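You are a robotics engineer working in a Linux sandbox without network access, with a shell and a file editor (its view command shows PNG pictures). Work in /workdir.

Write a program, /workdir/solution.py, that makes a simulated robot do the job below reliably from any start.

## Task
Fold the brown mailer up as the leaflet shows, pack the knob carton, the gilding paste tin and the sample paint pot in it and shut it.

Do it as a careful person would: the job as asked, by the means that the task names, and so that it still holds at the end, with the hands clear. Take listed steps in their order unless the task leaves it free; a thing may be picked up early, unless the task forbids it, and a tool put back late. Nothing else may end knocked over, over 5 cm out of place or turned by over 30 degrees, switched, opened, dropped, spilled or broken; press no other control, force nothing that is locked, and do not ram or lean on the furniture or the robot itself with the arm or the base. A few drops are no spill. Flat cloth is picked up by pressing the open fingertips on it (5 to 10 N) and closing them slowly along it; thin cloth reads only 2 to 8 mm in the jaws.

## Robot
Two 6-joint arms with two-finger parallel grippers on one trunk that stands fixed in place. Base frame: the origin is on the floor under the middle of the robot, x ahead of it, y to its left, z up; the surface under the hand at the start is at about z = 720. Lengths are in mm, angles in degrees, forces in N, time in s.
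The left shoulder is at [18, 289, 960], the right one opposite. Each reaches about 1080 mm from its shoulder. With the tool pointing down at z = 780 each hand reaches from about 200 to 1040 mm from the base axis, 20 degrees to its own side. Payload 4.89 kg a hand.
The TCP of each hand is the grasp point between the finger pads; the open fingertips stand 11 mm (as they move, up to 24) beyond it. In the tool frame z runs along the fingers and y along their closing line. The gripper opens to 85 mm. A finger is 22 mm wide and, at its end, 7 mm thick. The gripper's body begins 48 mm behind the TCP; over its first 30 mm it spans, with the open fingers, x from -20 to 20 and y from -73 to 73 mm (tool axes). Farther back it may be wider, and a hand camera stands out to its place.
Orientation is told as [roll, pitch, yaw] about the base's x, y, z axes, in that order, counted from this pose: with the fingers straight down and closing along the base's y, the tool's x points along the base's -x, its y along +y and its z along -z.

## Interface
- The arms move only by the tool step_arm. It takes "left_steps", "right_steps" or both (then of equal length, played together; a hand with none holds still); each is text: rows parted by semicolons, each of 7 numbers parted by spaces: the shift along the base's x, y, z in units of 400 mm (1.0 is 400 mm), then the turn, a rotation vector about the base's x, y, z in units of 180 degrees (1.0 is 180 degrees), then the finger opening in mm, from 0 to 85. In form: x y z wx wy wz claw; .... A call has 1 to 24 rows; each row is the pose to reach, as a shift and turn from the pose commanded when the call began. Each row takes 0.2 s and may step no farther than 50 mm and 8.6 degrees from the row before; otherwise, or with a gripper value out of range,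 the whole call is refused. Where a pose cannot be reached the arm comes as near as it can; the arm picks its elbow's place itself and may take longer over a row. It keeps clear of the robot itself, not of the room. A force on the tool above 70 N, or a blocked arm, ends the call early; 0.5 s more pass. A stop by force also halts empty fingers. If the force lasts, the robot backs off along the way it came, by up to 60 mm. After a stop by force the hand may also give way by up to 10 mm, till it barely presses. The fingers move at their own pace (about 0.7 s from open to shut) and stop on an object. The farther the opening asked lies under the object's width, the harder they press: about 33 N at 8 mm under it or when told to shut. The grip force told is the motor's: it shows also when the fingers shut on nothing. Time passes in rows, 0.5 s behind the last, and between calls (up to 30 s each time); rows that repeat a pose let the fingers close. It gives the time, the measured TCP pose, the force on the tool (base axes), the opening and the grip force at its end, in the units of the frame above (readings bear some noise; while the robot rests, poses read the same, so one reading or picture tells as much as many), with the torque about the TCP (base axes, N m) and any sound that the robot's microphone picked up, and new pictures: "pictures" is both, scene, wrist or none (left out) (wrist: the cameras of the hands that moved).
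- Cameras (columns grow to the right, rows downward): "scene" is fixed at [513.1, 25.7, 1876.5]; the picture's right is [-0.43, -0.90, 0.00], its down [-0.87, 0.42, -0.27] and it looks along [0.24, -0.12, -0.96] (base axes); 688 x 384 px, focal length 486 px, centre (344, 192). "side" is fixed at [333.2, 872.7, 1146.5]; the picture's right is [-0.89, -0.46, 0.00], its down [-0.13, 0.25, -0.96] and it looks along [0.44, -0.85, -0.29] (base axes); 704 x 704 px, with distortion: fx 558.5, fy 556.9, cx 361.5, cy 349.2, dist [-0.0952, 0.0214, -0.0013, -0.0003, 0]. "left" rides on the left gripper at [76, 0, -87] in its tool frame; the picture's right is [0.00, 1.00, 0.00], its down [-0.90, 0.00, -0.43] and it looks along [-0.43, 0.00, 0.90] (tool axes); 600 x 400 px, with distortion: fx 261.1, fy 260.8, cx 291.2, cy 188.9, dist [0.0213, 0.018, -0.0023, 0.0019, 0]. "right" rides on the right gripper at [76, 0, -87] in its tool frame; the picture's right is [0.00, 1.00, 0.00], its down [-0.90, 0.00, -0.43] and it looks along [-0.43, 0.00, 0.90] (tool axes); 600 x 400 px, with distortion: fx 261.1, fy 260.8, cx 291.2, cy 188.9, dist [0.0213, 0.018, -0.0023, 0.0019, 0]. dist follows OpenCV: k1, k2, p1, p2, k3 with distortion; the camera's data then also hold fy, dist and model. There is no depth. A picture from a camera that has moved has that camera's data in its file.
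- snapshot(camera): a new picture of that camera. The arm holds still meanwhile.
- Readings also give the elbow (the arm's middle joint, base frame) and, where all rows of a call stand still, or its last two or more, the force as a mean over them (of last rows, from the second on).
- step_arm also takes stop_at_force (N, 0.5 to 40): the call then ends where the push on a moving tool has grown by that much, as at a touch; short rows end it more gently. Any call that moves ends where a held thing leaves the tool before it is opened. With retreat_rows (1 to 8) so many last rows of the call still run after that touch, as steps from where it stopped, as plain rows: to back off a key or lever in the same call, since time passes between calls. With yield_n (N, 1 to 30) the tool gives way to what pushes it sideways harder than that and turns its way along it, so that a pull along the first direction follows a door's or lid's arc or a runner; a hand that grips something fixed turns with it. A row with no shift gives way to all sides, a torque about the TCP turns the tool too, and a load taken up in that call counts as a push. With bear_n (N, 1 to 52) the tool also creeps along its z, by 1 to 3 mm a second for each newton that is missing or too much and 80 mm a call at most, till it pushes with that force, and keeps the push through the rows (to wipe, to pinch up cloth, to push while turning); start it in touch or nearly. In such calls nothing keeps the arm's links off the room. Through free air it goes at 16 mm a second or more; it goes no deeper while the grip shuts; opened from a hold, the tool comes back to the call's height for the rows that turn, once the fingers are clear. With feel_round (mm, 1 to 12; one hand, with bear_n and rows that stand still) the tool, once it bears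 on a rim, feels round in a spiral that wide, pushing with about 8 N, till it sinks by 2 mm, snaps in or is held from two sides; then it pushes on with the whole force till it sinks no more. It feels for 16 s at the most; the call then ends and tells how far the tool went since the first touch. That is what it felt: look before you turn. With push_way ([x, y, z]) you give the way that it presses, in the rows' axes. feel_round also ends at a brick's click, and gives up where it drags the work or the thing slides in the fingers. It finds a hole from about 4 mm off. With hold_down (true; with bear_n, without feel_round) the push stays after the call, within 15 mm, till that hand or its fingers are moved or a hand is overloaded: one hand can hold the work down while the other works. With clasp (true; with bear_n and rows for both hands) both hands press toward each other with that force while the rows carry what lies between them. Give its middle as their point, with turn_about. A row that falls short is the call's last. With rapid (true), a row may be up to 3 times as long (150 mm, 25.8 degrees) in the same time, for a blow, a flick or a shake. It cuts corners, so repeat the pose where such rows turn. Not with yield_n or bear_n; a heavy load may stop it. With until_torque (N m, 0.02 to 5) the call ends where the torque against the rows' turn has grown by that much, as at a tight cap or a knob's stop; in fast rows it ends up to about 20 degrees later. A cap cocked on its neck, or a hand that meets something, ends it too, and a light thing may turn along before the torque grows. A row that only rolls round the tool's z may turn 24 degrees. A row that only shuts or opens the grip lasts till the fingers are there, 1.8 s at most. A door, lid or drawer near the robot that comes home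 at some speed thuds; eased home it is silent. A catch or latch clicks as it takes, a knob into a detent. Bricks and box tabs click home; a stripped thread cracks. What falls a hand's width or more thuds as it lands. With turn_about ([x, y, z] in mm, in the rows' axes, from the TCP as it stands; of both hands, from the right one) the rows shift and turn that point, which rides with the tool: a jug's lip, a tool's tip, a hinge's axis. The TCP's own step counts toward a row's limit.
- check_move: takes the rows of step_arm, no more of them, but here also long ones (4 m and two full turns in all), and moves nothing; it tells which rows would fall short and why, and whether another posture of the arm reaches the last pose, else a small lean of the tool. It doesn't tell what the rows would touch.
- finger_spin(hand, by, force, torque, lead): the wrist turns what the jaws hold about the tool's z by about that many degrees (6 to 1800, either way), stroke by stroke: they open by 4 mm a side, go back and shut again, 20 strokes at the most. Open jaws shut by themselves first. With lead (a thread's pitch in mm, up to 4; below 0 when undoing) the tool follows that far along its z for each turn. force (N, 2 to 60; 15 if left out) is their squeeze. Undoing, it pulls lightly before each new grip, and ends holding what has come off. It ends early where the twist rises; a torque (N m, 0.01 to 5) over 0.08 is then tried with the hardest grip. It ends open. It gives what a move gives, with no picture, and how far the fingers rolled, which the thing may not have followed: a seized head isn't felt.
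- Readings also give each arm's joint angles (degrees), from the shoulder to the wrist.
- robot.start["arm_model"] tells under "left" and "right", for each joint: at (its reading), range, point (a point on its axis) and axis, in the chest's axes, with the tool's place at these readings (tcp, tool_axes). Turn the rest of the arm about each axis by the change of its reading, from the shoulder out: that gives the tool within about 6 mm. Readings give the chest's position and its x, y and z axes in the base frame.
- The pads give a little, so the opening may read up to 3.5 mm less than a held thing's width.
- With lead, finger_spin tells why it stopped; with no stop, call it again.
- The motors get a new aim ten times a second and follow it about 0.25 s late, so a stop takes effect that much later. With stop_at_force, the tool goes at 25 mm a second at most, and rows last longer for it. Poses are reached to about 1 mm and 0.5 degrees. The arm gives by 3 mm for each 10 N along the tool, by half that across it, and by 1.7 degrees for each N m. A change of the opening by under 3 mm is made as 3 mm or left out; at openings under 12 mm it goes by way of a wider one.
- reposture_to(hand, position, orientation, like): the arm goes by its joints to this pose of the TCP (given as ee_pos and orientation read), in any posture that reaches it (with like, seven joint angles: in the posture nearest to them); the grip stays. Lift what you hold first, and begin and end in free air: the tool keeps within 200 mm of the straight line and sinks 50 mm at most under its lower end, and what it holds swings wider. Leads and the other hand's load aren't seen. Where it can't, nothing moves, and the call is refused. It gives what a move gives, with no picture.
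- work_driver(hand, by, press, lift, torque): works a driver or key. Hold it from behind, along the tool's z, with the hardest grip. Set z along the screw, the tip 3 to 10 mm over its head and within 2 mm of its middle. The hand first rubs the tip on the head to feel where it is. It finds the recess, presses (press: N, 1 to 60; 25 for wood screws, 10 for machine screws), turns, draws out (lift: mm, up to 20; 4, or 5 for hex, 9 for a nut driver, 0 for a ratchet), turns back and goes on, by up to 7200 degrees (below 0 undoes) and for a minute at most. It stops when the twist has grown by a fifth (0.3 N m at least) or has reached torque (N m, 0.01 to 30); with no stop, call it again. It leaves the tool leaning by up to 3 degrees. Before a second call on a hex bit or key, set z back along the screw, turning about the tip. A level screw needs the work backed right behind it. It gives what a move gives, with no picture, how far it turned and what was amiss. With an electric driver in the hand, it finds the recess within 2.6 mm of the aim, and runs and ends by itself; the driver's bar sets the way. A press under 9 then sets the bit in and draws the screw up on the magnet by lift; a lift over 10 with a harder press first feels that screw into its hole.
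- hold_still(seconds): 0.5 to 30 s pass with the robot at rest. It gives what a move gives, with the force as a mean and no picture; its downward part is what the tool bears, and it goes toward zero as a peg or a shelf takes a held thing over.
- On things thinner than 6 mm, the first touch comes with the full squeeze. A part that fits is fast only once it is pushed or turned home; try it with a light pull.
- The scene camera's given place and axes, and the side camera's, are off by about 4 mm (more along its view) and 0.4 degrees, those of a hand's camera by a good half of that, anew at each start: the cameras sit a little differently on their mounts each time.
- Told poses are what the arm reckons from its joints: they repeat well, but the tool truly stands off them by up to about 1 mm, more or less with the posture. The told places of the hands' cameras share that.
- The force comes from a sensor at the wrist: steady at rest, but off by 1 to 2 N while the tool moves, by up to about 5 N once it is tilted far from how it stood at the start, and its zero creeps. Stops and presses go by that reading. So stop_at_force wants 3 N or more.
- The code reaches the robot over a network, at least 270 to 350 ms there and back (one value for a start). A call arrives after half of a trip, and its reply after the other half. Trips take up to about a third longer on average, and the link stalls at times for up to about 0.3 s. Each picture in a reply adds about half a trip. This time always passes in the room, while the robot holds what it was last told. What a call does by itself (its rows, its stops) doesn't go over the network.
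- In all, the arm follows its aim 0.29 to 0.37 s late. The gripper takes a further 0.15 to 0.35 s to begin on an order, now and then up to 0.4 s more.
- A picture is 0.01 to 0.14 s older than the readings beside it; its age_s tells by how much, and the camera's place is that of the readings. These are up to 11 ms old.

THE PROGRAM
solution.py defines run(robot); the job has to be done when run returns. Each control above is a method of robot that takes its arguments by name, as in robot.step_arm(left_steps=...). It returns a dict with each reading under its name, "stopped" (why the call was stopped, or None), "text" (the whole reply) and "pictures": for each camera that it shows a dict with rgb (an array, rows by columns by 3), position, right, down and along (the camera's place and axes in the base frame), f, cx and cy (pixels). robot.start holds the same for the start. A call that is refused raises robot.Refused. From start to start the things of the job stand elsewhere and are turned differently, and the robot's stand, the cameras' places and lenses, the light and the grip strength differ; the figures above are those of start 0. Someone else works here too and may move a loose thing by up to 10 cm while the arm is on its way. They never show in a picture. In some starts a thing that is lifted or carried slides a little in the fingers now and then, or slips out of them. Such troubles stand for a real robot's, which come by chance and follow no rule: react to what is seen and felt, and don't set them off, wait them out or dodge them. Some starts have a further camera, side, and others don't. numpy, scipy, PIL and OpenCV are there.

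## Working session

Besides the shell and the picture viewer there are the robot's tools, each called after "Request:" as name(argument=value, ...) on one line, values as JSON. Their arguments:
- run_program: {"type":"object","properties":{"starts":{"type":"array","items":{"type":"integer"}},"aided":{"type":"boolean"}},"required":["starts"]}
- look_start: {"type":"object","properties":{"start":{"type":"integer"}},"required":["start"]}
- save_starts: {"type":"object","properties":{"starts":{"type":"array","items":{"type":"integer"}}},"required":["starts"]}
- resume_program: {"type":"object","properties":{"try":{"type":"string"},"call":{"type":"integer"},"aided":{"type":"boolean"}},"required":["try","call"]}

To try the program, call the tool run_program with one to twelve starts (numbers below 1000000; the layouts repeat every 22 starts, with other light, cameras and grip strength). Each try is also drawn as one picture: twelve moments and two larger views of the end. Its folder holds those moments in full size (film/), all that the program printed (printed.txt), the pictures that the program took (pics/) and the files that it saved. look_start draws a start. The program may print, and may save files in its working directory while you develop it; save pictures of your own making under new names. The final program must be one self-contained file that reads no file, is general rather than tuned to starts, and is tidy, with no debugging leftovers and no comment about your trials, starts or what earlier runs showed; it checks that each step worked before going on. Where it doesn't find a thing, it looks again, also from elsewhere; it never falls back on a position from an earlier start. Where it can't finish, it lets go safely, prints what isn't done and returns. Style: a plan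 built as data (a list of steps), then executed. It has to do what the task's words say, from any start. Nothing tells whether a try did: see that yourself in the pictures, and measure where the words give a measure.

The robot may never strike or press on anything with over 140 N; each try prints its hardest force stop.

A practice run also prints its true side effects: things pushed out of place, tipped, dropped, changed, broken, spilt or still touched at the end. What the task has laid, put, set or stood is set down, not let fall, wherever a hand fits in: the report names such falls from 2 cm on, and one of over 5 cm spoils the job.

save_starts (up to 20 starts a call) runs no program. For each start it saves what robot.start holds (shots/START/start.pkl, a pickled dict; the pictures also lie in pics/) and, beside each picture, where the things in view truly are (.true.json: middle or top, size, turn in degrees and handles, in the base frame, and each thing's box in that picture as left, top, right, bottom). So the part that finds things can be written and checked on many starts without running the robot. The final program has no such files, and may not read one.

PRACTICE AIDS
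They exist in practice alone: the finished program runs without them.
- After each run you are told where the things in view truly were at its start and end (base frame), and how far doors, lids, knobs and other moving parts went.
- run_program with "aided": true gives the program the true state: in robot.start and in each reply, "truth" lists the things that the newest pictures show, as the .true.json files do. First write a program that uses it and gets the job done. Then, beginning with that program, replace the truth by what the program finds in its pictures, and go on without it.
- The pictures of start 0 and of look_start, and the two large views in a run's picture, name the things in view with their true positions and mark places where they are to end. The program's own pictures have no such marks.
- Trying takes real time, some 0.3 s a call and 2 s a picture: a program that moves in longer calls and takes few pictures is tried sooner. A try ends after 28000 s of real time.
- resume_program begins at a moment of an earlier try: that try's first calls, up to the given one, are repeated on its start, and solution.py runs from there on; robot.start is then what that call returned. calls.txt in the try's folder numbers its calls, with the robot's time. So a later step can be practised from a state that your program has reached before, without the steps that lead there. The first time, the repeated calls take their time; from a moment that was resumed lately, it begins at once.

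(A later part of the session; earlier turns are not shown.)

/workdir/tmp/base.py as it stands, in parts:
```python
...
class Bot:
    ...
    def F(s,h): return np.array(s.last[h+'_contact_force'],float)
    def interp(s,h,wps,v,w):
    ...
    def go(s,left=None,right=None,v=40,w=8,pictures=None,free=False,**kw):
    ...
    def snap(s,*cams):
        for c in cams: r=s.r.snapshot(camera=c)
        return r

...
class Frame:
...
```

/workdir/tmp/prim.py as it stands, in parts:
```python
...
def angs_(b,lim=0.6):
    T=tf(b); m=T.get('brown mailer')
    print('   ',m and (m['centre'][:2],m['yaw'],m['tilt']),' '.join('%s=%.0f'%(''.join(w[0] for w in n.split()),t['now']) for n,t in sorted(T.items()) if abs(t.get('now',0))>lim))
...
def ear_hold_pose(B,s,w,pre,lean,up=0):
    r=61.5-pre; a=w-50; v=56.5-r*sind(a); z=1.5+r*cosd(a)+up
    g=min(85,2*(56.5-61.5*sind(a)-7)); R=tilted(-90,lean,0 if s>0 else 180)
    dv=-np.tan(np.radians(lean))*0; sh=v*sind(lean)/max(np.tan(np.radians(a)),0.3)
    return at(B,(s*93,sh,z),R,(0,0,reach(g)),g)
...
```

```bash
cd /workdir; ls; ls tmp; cat tmp/base.py; cat tmp/prim.py; cat tmp/p5.py
```

```text
log.txt
pics
runs
shots
solution.py
start0
tmp
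base.py
dry.py
g1.py
g2.py
geo.py
kin.py
m.png
mont.py
o.png
opt.py
ov.py
ov0.png
ov1.png
ov2.png
ov2.py
ov3.png
ov3.py
p1.py
p2.py
p3.py
p4.py
p5.py
p6.py
panel.py
prim.py
t1.py
import numpy as np, cv2, pickle, time
T0=time.time()
from scipy.spatial.transform import Rotation as Rot
R0=np.diag([-1.,1,-1])
def rpy(r,p,y): return Rot.from_euler('xyz',[r,p,y],degrees=True).as_matrix()@R0
def rot(axis,deg):
    a=np.array(axis,float); return Rot.from_rotvec(a/np.linalg.norm(a)*np.radians(deg)).as_matrix()
def lean_yaw(h,R):
    z=R[:,2]; c=np.cross([0,0,-1],z); n=np.linalg.norm(c)
    rv=c/max(n,1e-9)*np.arctan2(n,-z[2])
    Y=Rot.from_rotvec(-rv).as_matrix()@R@R0
    yaw=np.degrees(np.arctan2(Y[1,0],Y[0,0])); mid=-35 if h=='left' else 35
    return np.r_[np.degrees(rv[:2]),(yaw-mid+180)%360-180+mid]
def from_lean_yaw(a): return Rot.from_rotvec([a[0],a[1],0],degrees=True).as_matrix()@rot((0,0,1),a[2])@R0
def log(*a):
    with open('log.txt','a') as f: print(*a,file=f)
class Bot:
    def __init__(s,robot):
        s.r=robot; s.last=robot.start
        s.cmd={h:s.meas(h) for h in('left','right')}
        s.grip={h:min(85,s.last[h+'_gripper_width']) for h in('left','right')}
    def meas(s,h): return np.array(s.last[h+'_ee_pos'],float), rpy(*s.last[h+'_orientation'])
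    def F(s,h): return np.array(s.last[h+'_contact_force'],float)
    def interp(s,h,wps,v,w):
        p,R=s.cmd[h]; g=s.grip[h]; out=[]
        for wp in wps:
            p1=p if wp[0] is None else np.array(wp[0],float); R1=R if len(wp)<2 or wp[1] is None else wp[1]
            g=g if len(wp)<3 or wp[2] is None else wp[2]
            a0,a1=lean_yaw(h,R),lean_yaw(h,R1)
            ang=np.hypot(np.linalg.norm((a1-a0)[:2]),abs((a1-a0)[2])+0.3*np.linalg.norm((a1-a0)[:2])*(abs((a1-a0)[2])>5))
            n=max(1,int(np.ceil(max(np.linalg.norm(p1-p)/v,np.degrees(0)+ang/w)-1e-6)))
            for i in range(1,n+1): out.append((p+(p1-p)*i/n,from_lean_yaw(a0+(a1-a0)*i/n),g))
            p,R=p1,R1
        return out
    def go(s,left=None,right=None,v=40,w=8,pictures=None,free=False,**kw):
        rows={h:s.interp(h,x,v,w) for h,x in(('left',left),('right',right)) if x}
        n=max(map(len,rows.values()))
        for h in rows: rows[h]+=[rows[h][-1]]*(n-len(rows[h]))
        for k in range(0,n,24):
            a=dict(kw)
            for h in rows:
                p0,Q=s.cmd[h]
                a[h+'_steps']='; '.join(' '.join('%.5f'%x for x in[*((p-p0)/400),*(Rot.from_matrix(R@Q.T).as_rotvec()/np.pi),g]) for p,R,g in rows[h][k:k+24])
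            if pictures and k+24>=n: a['pictures']=pictures
            s.last=s.r.step_arm(**a)
            for h in rows:
                p,R,g=rows[h][k:k+24][-1]; s.cmd[h]=(p,R); s.grip[h]=g
            s.say(rows)
            extra=[l for l in s.last['text'].split('\n') if not any(l.startswith(k) for k in('time','left_','right_','chest','left j','right j','stops so','stopped in'))]; extra=[l[:150] for l in extra]
            if any(extra): print('   >>',extra)
            far=any(np.linalg.norm(s.meas(h)[0]-s.cmd[h][0])>12 for h in rows)
            if s.last['stopped'] or far or 'bear_n' in kw or 'yield_n' in kw:
                for h in rows: s.cmd[h]=s.meas(h)
                if s.last['stopped'] or far: break
        if free:
            for h in rows:
                if np.linalg.norm(s.meas(h)[0]-s.cmd[h][0])>0.9: s.cmd[h]=s.meas(h)
        return s.last
    def say(s,hs):
        L=s.last
        for h in hs: log('t%.1f/%.0f'%(L['time'],time.time()-T0),h[0],L[h+'_ee_pos'],L[h+'_orientation'],'err',np.round(s.meas(h)[0]-s.cmd[h][0],1),'F',L[h+'_contact_force'],'w',L[h+'_gripper_width'],L[h+'_grasp_force'],(L['stopped'] or '')[:60],L.get('sound',''))
    def snap(s,*cams):
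        for c in cams: r=s.r.snapshot(camera=c)
        return r

    def truth(s,cams=('scene',),show=True):
        T={}
        for c in cams:
            r=s.r.snapshot(camera=c)
            T.update({t['name'].replace('brown mailer ',''):t for t in r['truth']})
        m=T.get('brown mailer')
        if show: print('TRUTH',m and (m['centre'],m['yaw'],m['tilt']),{''.join(w[0] for w in n.split()):t['now'] for n,t in sorted(T.items()) if 'now' in t})
        return T
    def hold(s,t=0.5):
        s.last=s.r.hold_still(seconds=t); s.say(['left','right'])

def unit(a): a=np.array(a,float); return a/np.linalg.norm(a)
def axes(z,x):
    z=unit(z); x=unit(np.array(x,float)-z*np.dot(x,z)); return np.column_stack([x,np.cross(z,x),z])
PIV={'back wall':(0,56.5),'front wall':(0,-56.5),'left outer wall':(-93.3,0),'right outer wall':(93.3,0),'brown mailer':(0,0)}
FLAT={'left front ear':(-90,-86.3),'right front ear':(90,-86.3),'left back ear':(-90,86.3),'right back ear':(90,86.3),'left inner wall':(-158,0),'right inner wall':(158,0),'left wall top':(-151.3,0),'right wall top':(151.3,0),'lid':(0,114.7),'tuck flap':(0,224.4),'left lid wing':(-81.7,168),'right lid wing':(81.7,168)}
class Frame:
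    def __init__(s,c,yaw): s.c=np.array([c[0],c[1],720.]); s.yaw=yaw; s.R=rot((0,0,1),yaw)
    def p(s,*a): return s.c+s.R@np.array(a,float).ravel()
    def inv(s,p): return (np.array(p)-s.c)@s.R
    def tip(s,p,z,x,g=None,off=(0,0,23.5)):
        R=s.R@axes(z,x); return (s.p(p)-R@np.array(off,float),R,g)
def frame_of(T,flat=False):
    M=dict(PIV,**FLAT) if flat else PIV
    A=np.array([M[n] for n in M if n in T]); B=np.array([T[n].get('pivot',T[n]['centre'])[:2] for n in M if n in T])
    a=A-A.mean(0); q=B-B.mean(0)
    yaw=np.arctan2((a[:,0]*q[:,1]-a[:,1]*q[:,0]).sum(),(a*q).sum())
    if len(A)<3: yaw=np.radians(T['brown mailer']['yaw'])
    R=rot((0,0,1),np.degrees(yaw))[:2,:2]; c=B.mean(0)-R@A.mean(0)
    print('frame',np.round(c,1),round(np.degrees(yaw),2))
    return Frame(c,np.degrees(yaw))
def sind(a): return np.sin(np.radians(a))
def cosd(a): return np.cos(np.radians(a))
def angs(b):
    T={t['name'].replace('brown mailer ',''):t for t in b.last.get('truth',[])}; m=T.get('brown mailer')
    print('   ANG',m and (m['centre'],m['yaw'],m['tilt']),{''.join(w[0] for w in n.split()):t['now'] for n,t in sorted(T.items()) if 'now' in t})

def now(b,n):
    for t in b.last.get('truth',[]):
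        if t['name']=='brown mailer '+n: return t.get('now')
UP=np.array([0,0,1.])
def lean(du,dv):
    """tool z for a hand whose body leans du degrees toward +u and dv toward +v"""
    return unit([-np.tan(np.radians(du)),-np.tan(np.radians(dv)),-1])
def tilted(az,t,xaz):
    """tool axes (blank frame): camera toward azimuth xaz when upright, body tilted t deg toward azimuth az"""
    return rot((-sind(az),cosd(az),0),t)@axes((0,0,-1),(cosd(xaz),sind(xaz),0))
def at(B,p,R,off=(0,0,23.5),g=None):
    R=B.R@R; return (B.p(p)-R@np.array(off,float),R,g)
def get(b,cams=('scene',)):
    T=b.truth(cams); return T
def tf(b):
    return {t['name'].replace('brown mailer ',''):t for t in b.last.get('truth',[])}
def hold(b,B,h,u,v,R,n=30,z=3,other=None,high=70,bias=(0,0)):
    o={} if other is None else {'left' if h=='right' else 'right':other}
    b.go(**{h:[at(B,np.array([u,v,z])-R[:,2]*high,R,g=0),at(B,(u,v,z+7+11*np.hypot(*R[:2,2])),R,g=0)]},**o)
    b.go(**{h:[at(B,(u,v,z-4),R)]},v=3,stop_at_force=4)
    w=unit(np.array([-0.26,0.08 if h=='left' else -0.12,-1])+B.R@[*bias,0])
    b.push=dict(getattr(b,'push',{}),**{h:w})
    b.go(**{h:[(None,)]*3},bear_n=n,hold_down=True,push_way=[float(x) for x in w])

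def lift_path(B,p0,e0,L,az,xaz,angs,pre=((0,85,110),(5,5,10)),tilt=((25,50),(0,45)),k0=1.3):
    """p0: point on the hinge; e0: flat radial direction; az: azimuth of the edge's normal"""
    e0=np.array([*e0,0.]); p0=np.array([*p0,1.5]); m=np.array([cosd(az),sind(az),0]); out=[]
    sx=-11 if cosd(xaz-az)>0 else 11
    for a in angs:
        Q=rot(np.cross(e0,UP),a); tau=a+np.interp(a,*tilt)
        pr=np.interp(a,*pre); k=np.interp(a,[0,85,110],[k0,k0,1.5])
        out.append(at(B,p0+Q@(L*e0-pr*m-k*UP),Q@tilted(az,tau,xaz),off=(sx,0,23.5)))
    return out
def wrap(a,period=360): return (a+period/2)%period-period/2
COUPLES=[(((185,-52.5),90),((-185,52.5),-90)),(((76.5,243),180),((-141,-80),0)),(((70,-114),90),((-109,206.5),-70))]
MID=np.array([0,45.])
def turn_blank(b,B,gyaw=-90):
    need=wrap(gyaw-B.yaw); opts=[]; sg=np.sign(need)
    for pair in COUPLES:
        pair=[(np.array([sg*q[0],q[1]]),a if sg>0 else 180-a) for q,a in pair]
        d=B.p(*pair[1][0],0)-B.p(*pair[0][0],0); dev=wrap(np.degrees(np.arctan2(d[1],d[0]))-90,180)
        turn=np.clip(dev+need,-55,55)-dev
        if abs(dev)<=55: opts.append((abs(need-turn)+0.01*max(abs(dev),abs(dev+turn)),turn,sorted(pair,key=lambda q:-B.p(*q[0],0)[1])))
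    _,turn,pair=min(opts,key=lambda o:o[0])
    def both(F,gap,z):
        out={}
        for h,(q,a) in zip(('left','right'),pair):
            xaz=a+180*round((180-B.yaw-turn/2-a)/180)
            out[h]=[at(F,(*(q-(11+gap)*np.array([cosd(a),sind(a)])),z),tilted(0,0,xaz),g=0)]
        return out
    def chain(*L): return {h:sum((x[h] for x in L),[]) for h in('left','right')}
    b.go(**chain(both(B,12,70),both(B,12,8)),free=True)
    b.go(**both(B,12,0.3),v=4)
    Fs=[Frame((0,0),B.yaw+turn*s) for s in np.linspace(0,1,int(abs(turn)/4)+2)]
    Fs=[Frame(B.p(*MID,0)-F.R@[*MID,0],F.yaw) for F in Fs]
    b.go(**chain(*[both(F,1,0.3) for F in Fs],both(Fs[-1],1,0.3)),v=14)
    print(b.last['left_ee_pos'][2],b.last['right_ee_pos'][2],b.F('left'),b.F('right'))
    b.go(**chain(both(Fs[-1],5,3),both(Fs[-1],10,80)),free=True)
    return Fs[-1]
def drag(b,B,goal):
    D=rpy(0,0,0); m=B.p(0,25,0); d=np.r_[np.array(goal)-B.p(*MID,0)[:2],0]
    p=m-d/6*min(1,150/np.linalg.norm(d))
    b.go(right=[(p+[0,0,100],D,0),(p+[0,0,32],)],free=True)
    b.go(right=[(p+[0,0,20],)],v=3,stop_at_force=3)
    p=b.cmd['right'][0]-[0,0,6]
    b.go(right=[(p,),(p+d/0.75,),(None,)],v=20)
    b.go(right=[(p+d/0.75+[0,0,60],)],free=True)
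def let_go(b,h,R,d=40):
    p=b.cmd[h][0]-b.push[h]*20; b.go(**{h:[(p,),(p-b.cmd[h][1][:,2]*d,)]},v=20); b.cmd[h]=b.meas(h)
def lift(b,B,h,p0,e0,L,az,xaz,angs,name,k0=1.3,**k):
    m=np.array([cosd(az),sind(az),0]); E=np.array([*p0,0])+L*np.array([*e0,0]); R=tilted(az,0,xaz); off=(-11 if cosd(xaz-az)>0 else 11,0,23.5)
    b.go(**{h:[at(B,E+7*m+70*UP,R,off,0),at(B,E+7*m+7*UP,R,off,0)]},free=True)
    Fz=b.F(h)
    b.go(**{h:[at(B,E+7*m-4*UP,R,off)]},v=3,stop_at_force=3)
    z=B.inv(b.cmd[h][0])[2]-23.5
    b.go(**{h:[at(B,E-6*m+(z+0.3)*UP,R,off)]},v=2,stop_at_force=3.5)
    e=(B.inv(b.cmd[h][0]+b.cmd[h][1]@off)-E)@m; print('table %.1f edge %.1f'%(z,e))
    G=Frame(B.c[:2],B.yaw); G.c=B.p(e*m+z*UP)
    F0=b.F(h)*0+Fz
    for A in angs:
        b.go(**{h:lift_path(G,p0,e0,L,az,xaz,A,k0=k0,**k)},v=6,w=6)
        print('  a',A[-1],np.round((b.F(h)-F0)@B.R,1),end=''); angs_(b)
    return G
def angs_(b,lim=0.6):
    T=tf(b); m=T.get('brown mailer')
    print('   ',m and (m['centre'][:2],m['yaw'],m['tilt']),' '.join('%s=%.0f'%(''.join(w[0] for w in n.split()),t['now']) for n,t in sorted(T.items()) if abs(t.get('now',0))>lim))
def edge_pose(B,p0,az,L,a,t,xaz,dr=0,dn=0):
    """leading edge of the fingertips at radius L+dr, dn above the mid-plane of a panel at angle a; tool leaning out by t"""
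    e=np.array([cosd(az),sind(az),0]); Q=rot(np.cross(e,UP),a)
    return at(B,np.array([*p0,1.5])+Q@((L+dr)*e+dn*UP),tilted(az,t,xaz),off=(-11 if cosd(xaz-az)>0 else 11,0,23.5))
def pry(b,B,h,p0,az,L,xaz,angs,P=10):
    """friction lift of a flat edge"""
    e=np.array([cosd(az),sind(az),0]); t=2
    pose=lambda G,a,dr,dn: edge_pose(G,p0,az,L,a,t,xaz,dr,dn)[:2]+(0,)
    for attempt in range(4):
        b.go(**{h:[pose(B,0,8,70),pose(B,0,8,6)]},free=True)
        F0=b.F(h)
        b.go(**{h:[pose(B,0,8,-5)]},v=3,stop_at_force=3)
        dz=b.cmd[h][0][2]-pose(B,0,8,0)[0][2]+0.1
        G=Frame(B.c[:2],B.yaw); G.c=B.p((dz+1.0)*UP)
        pre=P/3.5
        for k in range(4):
            b.go(**{h:[pose(G,0,-pre,-1),(None,),(None,)]},v=4)
            f=(b.F(h)-F0)@B.R
            print('table %.1f'%dz,'pre %.1f'%pre,np.round(f,1))
            if abs(P-f@e)<3.5: break
            pre+=np.clip((P-f@e)/3,-3,4)
        G.c=G.c-B.R@e*(pre-P/3); pre=P/3
        b.go(**{h:[pose(G,a,-pre,-1) for a in angs]},v=4,w=6)
        f=(b.F(h)-F0)@B.R; a=angs[-1]; rad=f@e*cosd(a)+f[2]*sind(a)
        print('  a',a,'rad %.1f tan %.1f'%(rad,f@e*sind(a)-f[2]*cosd(a)),end=''); angs_(b)
        b.go(**{h:[pose(G,a,15,0)]},v=10,free=True)
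        if rad>4: return G
    raise RuntimeError('pry')
def swing(B,p0,az,L,xaz,angs,lean=((30,70),(0,45)),d=10):
    out=[]
    for a in angs:
        t=np.interp(a,*lean); r=min(a+t,90)
        out.append(edge_pose(B,p0,az,L,a,t,xaz,-d*sind(r),-1.5-d*cosd(r)))
    return out

def tilt_pose(B,a,dz=0,g=None):
    R=tilted(90,0.6*a,0)
    return at(B,np.array([40,56.5-113*cosd(a),1.5+113*sind(a)+dz])-38*R[:,2],R,(0,0,0),g)
def back_path(B,s,angs,u=108,r=128):
    out=[]; R=tilted(0 if s>0 else 180,45,-90)
    for a in angs:
        d=1.5+11*sind(a)+max(37*cosd(a),-5*cosd(a))
        out.append(at(B,(s*u,56.5+r*cosd(a)+d*sind(a),max(12,1.5+r*sind(a)-d*cosd(a))),R,g=0))
    return out

def ear_path(B,s,f,pts):
    """s: side (+1 right), f: +1 back, -1 front"""
    return [at(B,(s*u,f*v,z),tilted(np.degrees(np.arctan2(lv,s*lu)),np.hypot(lu,lv),-90),g=0) for u,v,z,lu,lv in pts]
FRONT_EAR=[(140,110,90,15,-10),(128,95,14,15,-10),(130,60,14,25,-10),(122,35,16,32,0),(100,20,15,25,8),(75,22,14,12,10),(60,32,14,0,10),(56,39,14,0,8),(72,20,14,0,0),(65,5,90,0,0)]
BACK_EAR=[(185,100,80,45,0),(128,95,16,45,0),(130,60,16,42,-8),(122,35,16,35,-15),(100,20,14,15,-22),(75,22,14,5,-22),(60,32,14,0,-20),(56,39,14,0,-15),(72,20,14,0,-15),(65,-5,90,0,-12)]

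def reach(g): return np.interp(g,[0,15,30,45,60,70,85],[23.5,23.8,23.1,21.4,18.6,16.1,11])
def straddle(B,s,rows,lv=15):
    """rows: (u and height of the inner fingertip's pad edge, opening, outward lean)"""
    out=[]
    for u,z,g,t in rows:
        R=rot((1,0,0),lv)@tilted(0,s*t,-90)
        out.append(at(B,(s*u,0,z),R,(0,s*g/2*(-1 if R[0,1]>0 else 1),reach(g)),g))
    return out
def ear_hold_pose(B,s,w,pre,lean,up=0):
    r=61.5-pre; a=w-50; v=56.5-r*sind(a); z=1.5+r*cosd(a)+up
    g=min(85,2*(56.5-61.5*sind(a)-7)); R=tilted(-90,lean,0 if s>0 else 180)
    dv=-np.tan(np.radians(lean))*0; sh=v*sind(lean)/max(np.tan(np.radians(a)),0.3)
    return at(B,(s*93,sh,z),R,(0,0,reach(g)),g)
HAND={1:'right',-1:'left'}
def sweep_ears(b,B,s):
    h=HAND[s]
    for f,pts in((1,BACK_EAR),(-1,FRONT_EAR)):
        P=ear_path(B,s,f,pts)
        b.go(**{h:P[:2]},free=True); b.go(**{h:P[2:8]},v=14); print(b.F(h),end=''); angs_(b); b.go(**{h:P[8:]},v=25,free=True)
        if f>0: b.go(**{h:[at(B,(s*128,-60,100),tilted(0,0,-90))]})
    angs_(b)
def raise_flap(b,B,s):
    h=HAND[s]; az=0 if s>0 else 180
    pry(b,B,h,(s*154.6,0),az,58.9,az,range(5,51,5),P=14)
    p0=(s*93.3,0); k=dict(lean=((10,50),(0,40)),d=20)
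    b.go(**{h:[edge_pose(B,p0,az,120,0,0,az,8,3)]+swing(B,p0,az,118,az,[3,8,15,25],**k)+swing(B,p0,az,112,az,[40,55,70,85,98,98],**k)},v=14); print(b.F(h),end=''); angs_(b)
    b.go(**{h:swing(B,p0,az,112,az,[80,65,50],**k)+[at(B,(s*230,0,130),tilted(az,20,az))]},v=25,free=True); angs_(b)
def run(robot):
    b=Bot(robot)
    B=Frame((539.1,0.4),-90.35)
    hold(b,B,'left',0,30,tilted(160,30,-90),n=45,bias=(0,-0.2))
    pry(b,B,'right',(25,-56.5),-90,57.5,-90,range(5,46,5),P=18)
    b.go(right=[edge_pose(B,(25,-56.5),-90,57.5,0,0,-90,12,4)]+swing(B,(25,-56.5),-90,57.5,-90,[15,25,40,55,70,85,100,115,133,133]),v=12); angs_(b)
    b.go(right=swing(B,(25,-56.5),-90,57.5,-90,[110,90,70,60])+[at(B,(40,-110,110),tilted(0,0,-90))],v=25,free=True)
    let_go(b,'left',None,50)
    hold(b,B,'left',-55,90,tilted(140,30,180),n=25,other=[tilt_pose(B,0,60,85)])
    b.go(right=[tilt_pose(B,0,0,85)],free=True)
    b.go(right=[tilt_pose(B,0,0,0)])
    b.go(right=[tilt_pose(B,a) for a in (10,20,30,40,50,60,70,70,55,40)],v=15); angs_(b)
    let_go(b,'left',None,150)
    b.go(right=[tilt_pose(B,a) for a in (30,20,10,0)],left=[at(B,(-220,0,150),tilted(180,40,-90))],v=15); angs_(b)
    hold(b,B,'left',-130,0,tilted(180,40,-90),n=25)
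    b.go(right=[(None,None,60)]); b.go(right=[(b.cmd['right'][0]+[0,0,70],)],free=True); angs_(b)
    R=tilted(0,45,-90)
    b.go(right=[at(B,(200,130,130),R,g=0),at(B,(155,180,14),R)]+back_path(B,1,[15,25,35,45,60,75,90,105,120,130,139,139]),v=25); print(b.F('right'),end=''); angs_(b)
    b.go(right=back_path(B,1,[120,100,80,60])+[at(B,(200,130,110),R)],v=30,free=True); angs_(b)
    sweep_ears(b,B,1)
    hold(b,B,'right',135,0,tilted(0,35,-90),n=25,high=110)
    let_go(b,'left',None,100)
    sweep_ears(b,B,-1)
    b.go(left=[at(B,(-222,0,120),tilted(0,0,180))])
    let_go(b,'right',None,100)
    B=frame_of(b.truth(show=False)); angs_(b)
    hold(b,B,'right',20,0,tilted(0,5,-90),n=38,bias=(-0.15,0),high=100)
    raise_flap(b,B,-1)
    let_go(b,'right',None,100)
    b.snap('scene'); angs_(b)
```

```bash
cd /workdir; cat tmp/panel.py; ls tries 2>/dev/null | tail -5; find . -maxdepth 2 -name '029*'
```

```text
import numpy as np, cv2
from kin import hand_pts, rv2m
def mir(P): return [(-u,v) for u,v in P]
def sym(P): return P+mir(P)[::-1]
EAR=[(55.5,0),(54,27),(41,51),(5,51),(3,49),(3,0)]
PAN={'base':(None,None,None,sym([(93.3,-56.5),(93.3,56.5)])),
 'fw':('base',(0,-56.5),(0,-1),sym([(90,-56.5),(90,-114),(10,-114),(7,-107),(1,-104)])),
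 'bw':('base',(0,56.5),(0,1),sym([(90,56.5),(90,114.7)])),
 'l':('bw',(0,114.7),(0,1),sym([(81.7,114.7),(81.7,224.4)])),
 'tf':('l',(0,224.4),(0,1),sym([(76.5,224.4),(76.5,260),(72,270.6),(61.5,275)]))}
for s,k in((1,'r'),(-1,'l')):
    m=(lambda P:P) if s>0 else mir
    PAN[k+'fe']=('fw',(90*s,0),(s,0),m([(90+e,-56.5-h) for h,e in EAR]))
    PAN[k+'be']=('bw',(90*s,0),(s,0),m([(90+e,56.5+h) for h,e in EAR]))
    PAN[k+'ow']=('base',(93.3*s,0),(s,0),m([(93.3,-58),(151.3,-58),(151.3,58),(93.3,58)]))
    PAN[k+'wt']=(k+'ow',(151.3*s,0),(s,0),m([(151.3,-54),(158,-54),(158,54),(151.3,54)]))
    PAN[k+'iw']=(k+'wt',(158*s,0),(s,0),m([(158,-54),(213.5,-51),(213.5,51),(158,54)]))
    PAN[k+'lw']=('l',(81.7*s,0),(s,0),m([(81.7,116),(100,123),(115,138),(127,158),(130,170),(130,199),(88,214),(81.7,220)]))
def poses(A):
    T={}
    for n,(par,p,e,poly) in PAN.items():
        if par is None: T[n]=(np.eye(3),np.zeros(3)); continue
        R,t=T[par]; Q=rv2m(np.cross([*e,0],[0,0,1.])*np.radians(A.get(n,0))); p=np.array([*p,1.5])
        T[n]=(R@Q,R@(p-Q@p)+t)
    return T
def polys(A):
    return {n:np.c_[np.array(PAN[n][3]),np.full(len(PAN[n][3]),1.5)]@R.T+t for n,(R,t) in poses(A).items()}
def dist(S,A):
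    out={}
    for n,(R,t) in poses(A).items():
        L=(S[:,:3]-t)@R; P=np.array(PAN[n][3],np.float32)
        d=pdist(L[:,:2],P)
        D=np.hypot(d,np.maximum(np.abs(L[:,2]-1.5)-1.5,0))-S[:,3]; i=D.argmin(); out[n]=(D[i],i)
    return out
def spheres(B,p,R,g):
    H=hand_pts(g); return np.c_[B.inv(p+H[:,:3]@R.T),H[:,3]],H
def report(B,p,R,g,A,lim=8):
    S,H=spheres(B,p,R,g); r={n:(round(d,1),tuple(int(x) for x in H[i,:3])) for n,(d,i) in dist(S,A).items() if d<lim}
    i=(S[:,2]-S[:,3]).argmin()
    if S[i,2]-S[i,3]<lim: r['table']=(round(S[i,2]-S[i,3],1),tuple(int(x) for x in H[i,:3]))
    return ' '.join('%s %.1f %s'%(n,*x) for n,x in r.items())
def draw(B,hands,A,view,sc=1.4,W=520,Hh=440):
    az,el=np.radians(view); f=np.array([np.cos(el)*np.sin(az),np.cos(el)*np.cos(az),-np.sin(el)]); r=np.array([np.cos(az),-np.sin(az),0]); d=np.cross(f,r)
    im=np.full((Hh,W,3),235,np.uint8); it=[]
    pr=lambda P:np.stack([(P-[0,20,70])@r*sc+W/2,(P-[0,20,70])@d*sc+Hh/2],-1)
    for n,P in polys(A).items(): it.append((P.mean(0)@f+(1000 if P[:,2].max()<3 else 0),'p',pr(P)))
    for k,(p,R,g) in enumerate(hands):
        for s in spheres(B,p,R,g)[0]: it.append((s[:3]@f,k,(pr(s[:3]),s[3]*sc)))
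    for _,k,x in sorted(it,key=lambda a:-a[0]):
        if k=='p':
            o=im.copy(); cv2.fillPoly(o,[x.astype(np.int32)],(110,160,200)); im=cv2.addWeighted(o,.7,im,.3,0); cv2.polylines(im,[x.astype(np.int32)],True,(20,50,90),1,cv2.LINE_AA)
        else: cv2.circle(im,tuple(int(a) for a in x[0]),int(x[1]),[(160,60,60),(60,130,60)][k],1,cv2.LINE_AA)
    return im

def pdist(X,P):
    a=P[None]; e=np.roll(P,-1,0)[None]-a; w=X[:,None]-a
    t=np.clip((w*e).sum(-1)/np.maximum((e*e).sum(-1),1e-9),0,1); d=np.linalg.norm(w-t[...,None]*e,axis=-1).min(1)
    y0=a[...,1]; y1=y0+e[...,1]; Y=X[:,1:2]
    c=((y0>Y)!=(y1>Y))&(X[:,:1]<a[...,0]+(Y-y0)/np.where(e[...,1]==0,1e-9,e[...,1])*e[...,0])
    return np.where(c.sum(1)%2==1,0,d)
def gap(S1,S2): return (np.linalg.norm(S1[:,None,:3]-S2[None,:,:3],axis=2)-S1[:,None,3]-S2[None,:,3]).min()
def arm(B,p,R,g):
    H=np.vstack([hand_pts(g),[(0,0,-215,42),(0,0,-242,45),(0,0,-270,42)]]); return np.c_[B.inv(p+H[:,:3]@R.T),H[:,3]]
./runs/029_start0
```

```bash
cd /workdir; tail -8 runs/029_start0/calls.txt; ls runs/029_start0 runs/029_start0/pics | head -40; cat runs/029_start0/printed.txt | tail -30; cat tmp/kin.py
```

```text
79 192.5 s step_arm
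80 194.6 s step_arm
81 199.6 s step_arm
82 201.2 s step_arm
83 206.9 s step_arm
84 210.5 s step_arm
85 212.8 s step_arm
86 213.2 s snapshot
runs/029_start0:
calls.txt
film
film.png
log.txt
pics
printed.txt
solution.py

runs/029_start0/pics:
037_scene.json
037_scene.png
103_scene.json
103_scene.png
117_scene.json
117_scene.png
table -0.6 pre 5.1 [  0.2 -17.3   3.8]
  a 45 rad 20.3 tan 6.1    ([539.0, 0.0], -90.0, 0) fw=43
    ([539.0, 0.0], -90.0, 0) fw=132
    ([552.0, 2.0], -90.0, 40) bw=40 fw=74 low=2
    ([540.0, 2.0], -90.0, 0) bw=26 fw=90 low=1
    ([540.0, 2.0], -90.0, 0) bw=25 fw=71
[-0.8  2.2 -2.3]    ([542.0, 3.0], -89.0, 0) lbe=-1 lwt=1 rlw=7
    ([542.0, 3.0], -89.0, 0) bw=64 fw=71 lbe=-1 lwt=1 rlw=2
[-1.2 -1.4 -0.4]    ([542.0, 3.0], -89.0, 0) bw=58 fw=71 lbe=-1 lwt=1 rbe=157
[-0.2  0.7 -0.2]    ([542.0, 3.0], -89.0, 0) bw=58 fw=66 lbe=-1 lwt=1 rbe=84 rfe=168
    ([542.0, 3.0], -89.0, 0) bw=58 fw=65 lbe=-1 lwt=1 rbe=84 rfe=87 rlw=1
[-1.5  0.5  0. ]    ([542.0, 3.0], -89.0, 0) bw=58 fw=65 lbe=161 lwt=1 rbe=84 rfe=87
[ 1.8 -0.1 -0.2]    ([542.0, 3.0], -89.0, 0) bw=58 fw=66 lbe=84 lfe=168 lwt=1 rbe=84 rfe=87
    ([542.0, 3.0], -89.0, 0) bw=58 fw=65 lbe=84 lfe=88 rbe=84 rfe=87
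frame [542.    3.3] -89.39
    ([542.0, 3.0], -89.0, 0) lbe=84 lwt=1 rbe=84 rfe=87 rlw=1
table -0.5 pre 4.0 [-14.7  -0.8  -0.6]
  a 50 rad 10.7 tan 1.9    ([542.0, 3.0], -90.0, 0) bw=58 fw=65 lbe=84 lfe=87 liw=42 lwt=10 rbe=84 rfe=87
[ 0.1 -0.6  0.3]    ([542.0, 3.0], -90.0, 0) bw=58 fw=65 lbe=86 lfe=87 liw=34 low=83 lwt=10 rbe=84 rfe=87
    ([542.0, 3.0], -90.0, 0) bw=58 fw=65 lbe=84 lfe=87 liw=19 low=40 l=1 rbe=84 rfe=87
    ([542.0, 3.0], -90.0, 0) bw=58 fw=65 lbe=84 lfe=87 liw=19 lwt=1 l=1 rbe=84 rfe=87 rlw=1
import numpy as np, pickle
from scipy.spatial.transform import Rotation as Rot
R0=np.diag([-1.,1,-1])
def rv2m(v):
    t=np.linalg.norm(v)
    if t<1e-12: return np.eye(3)
    k=v/t; K=np.array([[0,-k[2],k[1]],[k[2],0,-k[0]],[-k[1],k[0],0]])
    return np.eye(3)+np.sin(t)*K+(1-np.cos(t))*K@K
J=[0,1,3,4,5,6]
class Kin:
    def __init__(s,m,chest=(0,0,960)):
        s.at=np.array(m['at'])[J]; s.rng=np.array(m['range'])[J]; s.pt=np.array(m['point'])[J]+chest
        s.ax=np.array(m['axis'])[J]; s.ax/=np.linalg.norm(s.ax,axis=1)[:,None]
        s.tcp=np.array(m['tcp'])+chest; s.Rt=Rot.from_matrix(np.array(m['tool_axes']).T).as_matrix(); s.q=s.at.copy()
    def fk(s,q):
        R=np.eye(3); t=np.zeros(3); P=[]; A=[]
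        for i in range(6):
            p=R@s.pt[i]+t; a=R@s.ax[i]; P.append(p); A.append(a)
            Q=rv2m(a*np.radians(q[i]-s.at[i])); R=Q@R; t=Q@(t-p)+p
        return R@s.tcp+t,R@s.Rt,np.array(P),np.array(A)
    def ik(s,p,R,q=None):
        q=(s.q if q is None else q).copy()
        for it in range(40):
            p0,Q,P,A=s.fk(q)
            e=np.r_[p-p0,200*Rot.from_matrix(R@Q.T).as_rotvec()]
            if np.linalg.norm(e)<0.05: break
            Jm=np.vstack([np.cross(A,p0-P).T,200*A.T])
            d=np.degrees(np.linalg.solve(Jm.T@Jm+25*np.eye(6),Jm.T@e))
            d*=min(1,15/np.abs(d).max())
            q=np.clip(q+d,s.rng[:,0]+3,s.rng[:,1]-3)
        return q,np.linalg.norm(e)
def hand_pts(g):
    """sample spheres (x,y,z,r) of the gripper in the tool frame"""
    h=g/2; ly=h-5.5; lz=np.sqrt(57.5**2-ly**2); zj=60.9+lz-138.4; tip=zj+45
    S=[]
    for sg in(-1,1):
        for z in np.linspace(tip-3.5,tip-34,7):
            for x in(-7.5,0,7.5): S.append((x,sg*(h+3.5),z,3.5))
        for z in np.linspace(tip-11,tip-34,5):
            for x in(-5,5): S.append((x,sg*(h+8.5),z,4.5))
        a=np.array([h+7.6,zj]); b=np.array([h+25.6,zj-6.5]); c=np.array([55.5+(62-55.5)*min(1,g/45),-64-24*g/85]); d=np.array([13.2,-77.5])
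        for t in np.linspace(0,1,4):
            for x in(-8,8): S.append((x,sg*(a+(b-a)*t)[0],(a+(b-a)*t)[1],6.5))
        for t in np.linspace(0,1,7):
            for x in(-8,8): S.append((x,sg*(b+(c-b)*t)[0],(b+(c-b)*t)[1],7))
            for x in(-13,13): S.append((x,sg*(a+(d-a)*t)[0],(a+(d-a)*t)[1],6.5))
        for z in(-78,-95,-112):
            for x in(-18,18): S.append((x,sg*24,z,18))
    S+=[(0,0,-135,40),(0,0,-160,40),(0,0,-190,40),(84,0,-104,22),(55,0,-120,12),(-55,0,-110,20)]
    return np.array(S)
def body(k,q,g):
    p,R,P,A=k.fk(q); H=hand_pts(g)
    S=[np.c_[p+H[:,:3]@R.T,H[:,3]]]
    z=R[:,2]; w3=P[5]-z*100; w2=P[4]; w1=P[3]
    n2=(w3-w2)/np.linalg.norm(w3-w2); n1=(w2-w1)/np.linalg.norm(w2-w1)
    for a,b,r in((w3+z*50,w3-z*25,42),(w3,w2-n2*25,42),(w2,w1-n1*25,42),(w1,P[2],42),(P[2],P[1],58)):
        n=int(np.linalg.norm(b-a)/25)+2
        S.append(np.c_[a+(b-a)*np.linspace(0,1,n)[:,None],np.full(n,r)])
    return np.vstack(S)
class Mock:
    class Refused(Exception): pass
    def __init__(s,start=0,truth=None):
        s.start=pickle.load(open(f'/workdir/shots/{start}/start.pkl','rb'))
        s.k={h:Kin(s.start['arm_model'][h]) for h in('left','right')}
        s.cmd={h:s.k[h].fk(s.k[h].q)[:2] for h in s.k}; s.g={h:85. for h in s.k}; s.t=0; s.n=0; s.truth=truth; s.log=[]
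        s.start['truth']=truth
    def reply(s):
        r={'time':s.t,'stopped':None,'text':'','pictures':s.start['pictures'],'truth':s.truth}
        for h,k in s.k.items():
            p,R=k.fk(k.q)[:2]
            r[h+'_ee_pos']=[round(float(x),1) for x in p]; r[h+'_orientation']=[round(float(x),1) for x in Rot.from_matrix(R@R0).as_euler('xyz',degrees=True)]
            r[h+'_contact_force']=[0,0,0]; r[h+'_ft_torque']=[0,0,0]; r[h+'_gripper_width']=s.g[h]; r[h+'_grasp_force']=0
        return r
    def snapshot(s,camera): return s.reply()
    def hold_still(s,seconds): s.t+=seconds+.4; s.n+=1; return s.reply()
    def step_arm(s,left_steps=None,right_steps=None,**kw):
        rows={h:np.array([r.split() for r in t.split(';')],float) for h,t in(('left',left_steps),('right',right_steps)) if t}
        n=len(next(iter(rows.values()))); s.n+=1; base=dict(s.cmd); w={}
        for i in range(n):
            for h,r in rows.items():
                p=base[h][0]+400*r[i,:3]; R=rv2m(r[i,3:6]*np.pi)@base[h][1]
                assert np.linalg.norm(p-s.cmd[h][0])<=50 and np.degrees(Rot.from_matrix(R@s.cmd[h][1].T).magnitude())<=8.6,'step'
                q,e=s.k[h].ik(p,R); s.k[h].q=q; s.cmd[h]=(p,R); s.g[h]=r[i,6]
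                if e>1: w[h+' short']=(round(e),q.round())
                if abs(q[4]-90)>72: w[h+' near singular']=q.round()
            S={h:body(s.k[h],s.k[h].q,s.g[h]) for h in s.k}
            a,b=S['left'],S['right']
            d=(np.linalg.norm(a[:,None,:3]-b[None,:,:3],axis=2)-a[:,None,3]-b[None,:,3]).min()
            if d<20: w['gap']=min(w.get('gap',99),round(d))
            for h in rows:
                z=(S[h][:,2]-S[h][:,3]).min()
                if z<719: w[h+' low']=min(w.get(h+' low',999),round(z))
            s.log.append((s.n,{h:(s.cmd[h],s.g[h],s.k[h].q.copy()) for h in s.k}))
        if w: print('!!! call',s.n,w)
        s.t+=n*.2+.9
        return s.reply()
```

View /workdir/start0/pics/000_scene.png

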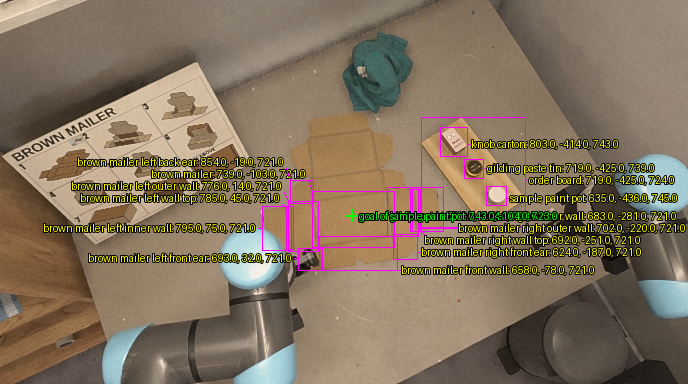

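```bash
cd /workdir; cat > tmp/p7.py <<'E'
def run(robot):
    b=Bot(robot)
    B=Frame((542,3.3),-89.4)
    p=ear_hold_pose(B,1,55,7,0)
    b.go(right=[(p[0]+[0,0,90],p[1],85),(p[0]+[0,0,14],)],free=True); F0=b.F('right')
    b.snap('right','scene')
    for ws in ([55],[58,62,66],[70,74,78],[82,86],[90,92]):
        b.go(right=[ear_hold_pose(B,1,w,7,np.interp(w,[72,88],[0,10])) for w in ws for _ in range(2)],v=4); print(ws,np.round((b.F('right')-F0)@B.R,1),b.last['right_gripper_width'],end=''); angs_(b)
    b.snap('right','scene','side')
E
cat tmp/base.py tmp/prim.py tmp/p7.py > solution.py
```

```text
(no output)
```

Request:
resume_program(try="029_start0", call=86, aided=true)

```text
start 0: the program ran to its end; ended at 231 s after 11 calls; force stops 1, the hardest at 70 N; side effects: order box right front ear is still touched; order box right back ear is still touched; order box right dust is still touched; picture: runs/030_start0/film.png
truly, at the start (base frame, mm): brown mailer middle [739.0, -103.0, 721.0], turned -107.0 degrees; knob carton middle [803.0, -414.0, 743.0], turned 97.0 degrees; brown mailer inside top [743.0, -104.0, 723.0], turned -107.0 degrees; gilding paste tin middle [719.0, -425.0, 739.0], turned 97.0 degrees; sample paint pot middle [635.0, -436.0, 745.0], turned 97.0 degrees; brown mailer left front ear middle [693.0, 32.0, 721.0], turned to -0.0 degrees (shut 90.0, open 0.0); brown mailer left wall top middle [785.0, 45.0, 721.0], turned to 0.0 degrees (shut 90.0, open 0.0); brown mailer left inner wall middle [795.0, 75.0, 721.0], turned to 0.0 degrees (shut 90.0, open 0.0); brown mailer left outer wall middle [776.0, 14.0, 721.0], turned to -0.0 degrees (shut 90.0, open 0.0); brown mailer front wall middle [658.0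, -78.0, 721.0], turned to 0.0 degrees (shut 90.0, open 0.0); brown mailer right inner wall middle [683.0, -281.0, 721.0], turned to 0.0 degrees (shut 90.0, open 0.0); brown mailer left back ear middle [854.0, -19.0, 721.0], turned to 0.0 degrees (shut 90.0, open 0.0); order board middle [719.0, -425.0, 724.0], turned 97.0 degrees; brown mailer right wall top middle [692.0, -251.0, 721.0], turned to 0.0 degrees (shut 90.0, open 0.0); brown mailer right front ear middle [624.0, -187.0, 721.0], turned to -0.0 degrees (shut 90.0, open 0.0); brown mailer right outer wall middle [702.0, -220.0, 721.0], turned to -0.0 degrees (shut 90.0, open 0.0)
truly, at the end (base frame, mm): brown mailer middle [542.0, 3.0, 721.0], turned -90.0 degrees; knob carton middle [803.0, -414.0, 743.0], turned 97.0 degrees; brown mailer inside top [546.0, 3.0, 723.0], turned -90.0 degrees; gilding paste tin middle [719.0, -425.0, 739.0], turned 97.0 degrees; sample paint pot middle [635.0, -436.0, 745.0], turned 97.0 degrees; brown mailer right back ear middle [573.0, -92.0, 749.0], turned to 78.2 degrees (shut 90.0, open 0.0); brown mailer right front ear middle [510.0, -90.0, 749.0], turned to 83.5 degrees (shut 90.0, open 0.0); brown mailer right lid wing middle [596.0, -101.0, 835.0], turned to 0.6 degrees (shut 90.0, open 0.0); brown mailer right outer wall middle [542.0, -120.0, 722.0], turned to 0.0 degrees (shut 90.0, open 0.0); brown mailer right wall top middle [542.0, -152.0, 722.0], turned to 0.5 degrees (shut 90.0, open 0.0); brown mailer back wall middle [598.0, 3.0, 751.0], turned to 90.9 degrees (shut 90.0, open 0.0); brown mailer right inner wall middle [542.0, -184.0, 722.0], turned to 0.0 degrees (shut 90.0, open 0.0); brown mailer front wall middle [485.0, 3.0, 750.0], turned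 to 89.6 degrees (shut 90.0, open 0.0); brown mailer lid middle [597.0, 3.0, 834.0], turned to -0.1 degrees (shut 90.0, open 0.0); brown mailer tuck flap middle [595.0, 3.0, 915.0], turned to 0.0 degrees (shut 90.0, open 0.0); brown mailer left inner wall middle [542.0, 188.0, 728.0], turned to 14.7 degrees (shut 90.0, open 0.0)
truly, parts that move: brown mailer left front ear turns from 90 (shut) to 0 (open) degrees: -0 at the start, -0 to 167.5 on the way, 86.9 at the end; brown mailer left wall top turns from 90 (shut) to 0 (open) degrees: 0 at the start, -0.7 to 11.4 on the way, -0.7 at the end; brown mailer left inner wall turns from 90 (shut) to 0 (open) degrees: 0 at the start, 0 to 39.2 on the way, 14.7 at the end; brown mailer left outer wall turns from 90 (shut) to 0 (open) degrees: -0 at the start, -0 to 2.3 on the way, 0.1 at the end; brown mailer front wall turns from 90 (shut) to 0 (open) degrees: 0 at the start, 0 to 132 on the way, 89.6 at the end; brown mailer right inner wall turns from 90 (shut) to 0 (open) degrees: 0 at the start, 0 to 0.1 on the way, 0 at the end; brown mailer left back ear turns from 90 (shut) to 0 (open) degrees: 0 at the start, -1.3 to 160.4 on the way, 83.6 at the end; brown mailer right wall top turns from 90 (shut) to 0 (open) degrees: 0 at the start, 0 to 0.5 on the way, 0.5 at the end
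[55] [ 0.7 -0.5  6.4] 87.2    ([542.0, 3.0], -90.0, 0) bw=61 fw=68 lfe=87 liw=15 l=1 rbe=79 rfe=83 rlw=1
[58, 62, 66] [1.9 0.4 5.1] 66.5    ([542.0, 3.0], -90.0, 0) bw=73 fw=80 liw=15 l=1 rbe=78 rfe=83 rlw=1
[70, 74, 78] [0.7 0.7 5. ] 40.0    ([542.0, 3.0], -90.0, 0) bw=81 fw=90 liw=15 l=1 rbe=79 rfe=84 rlw=1
[82, 86] [ 1.7 -0.6  4.9] 25.2    ([542.0, 3.0], -90.0, 0) bw=85 fw=89 liw=15 l=1 rbe=78 rfe=83 rlw=1
[90, 92] [2.  0.4 7.7] 15.6    ([542.0, 3.0], -90.0, 0) bw=91 fw=90 liw=15 rbe=78 rfe=84
```

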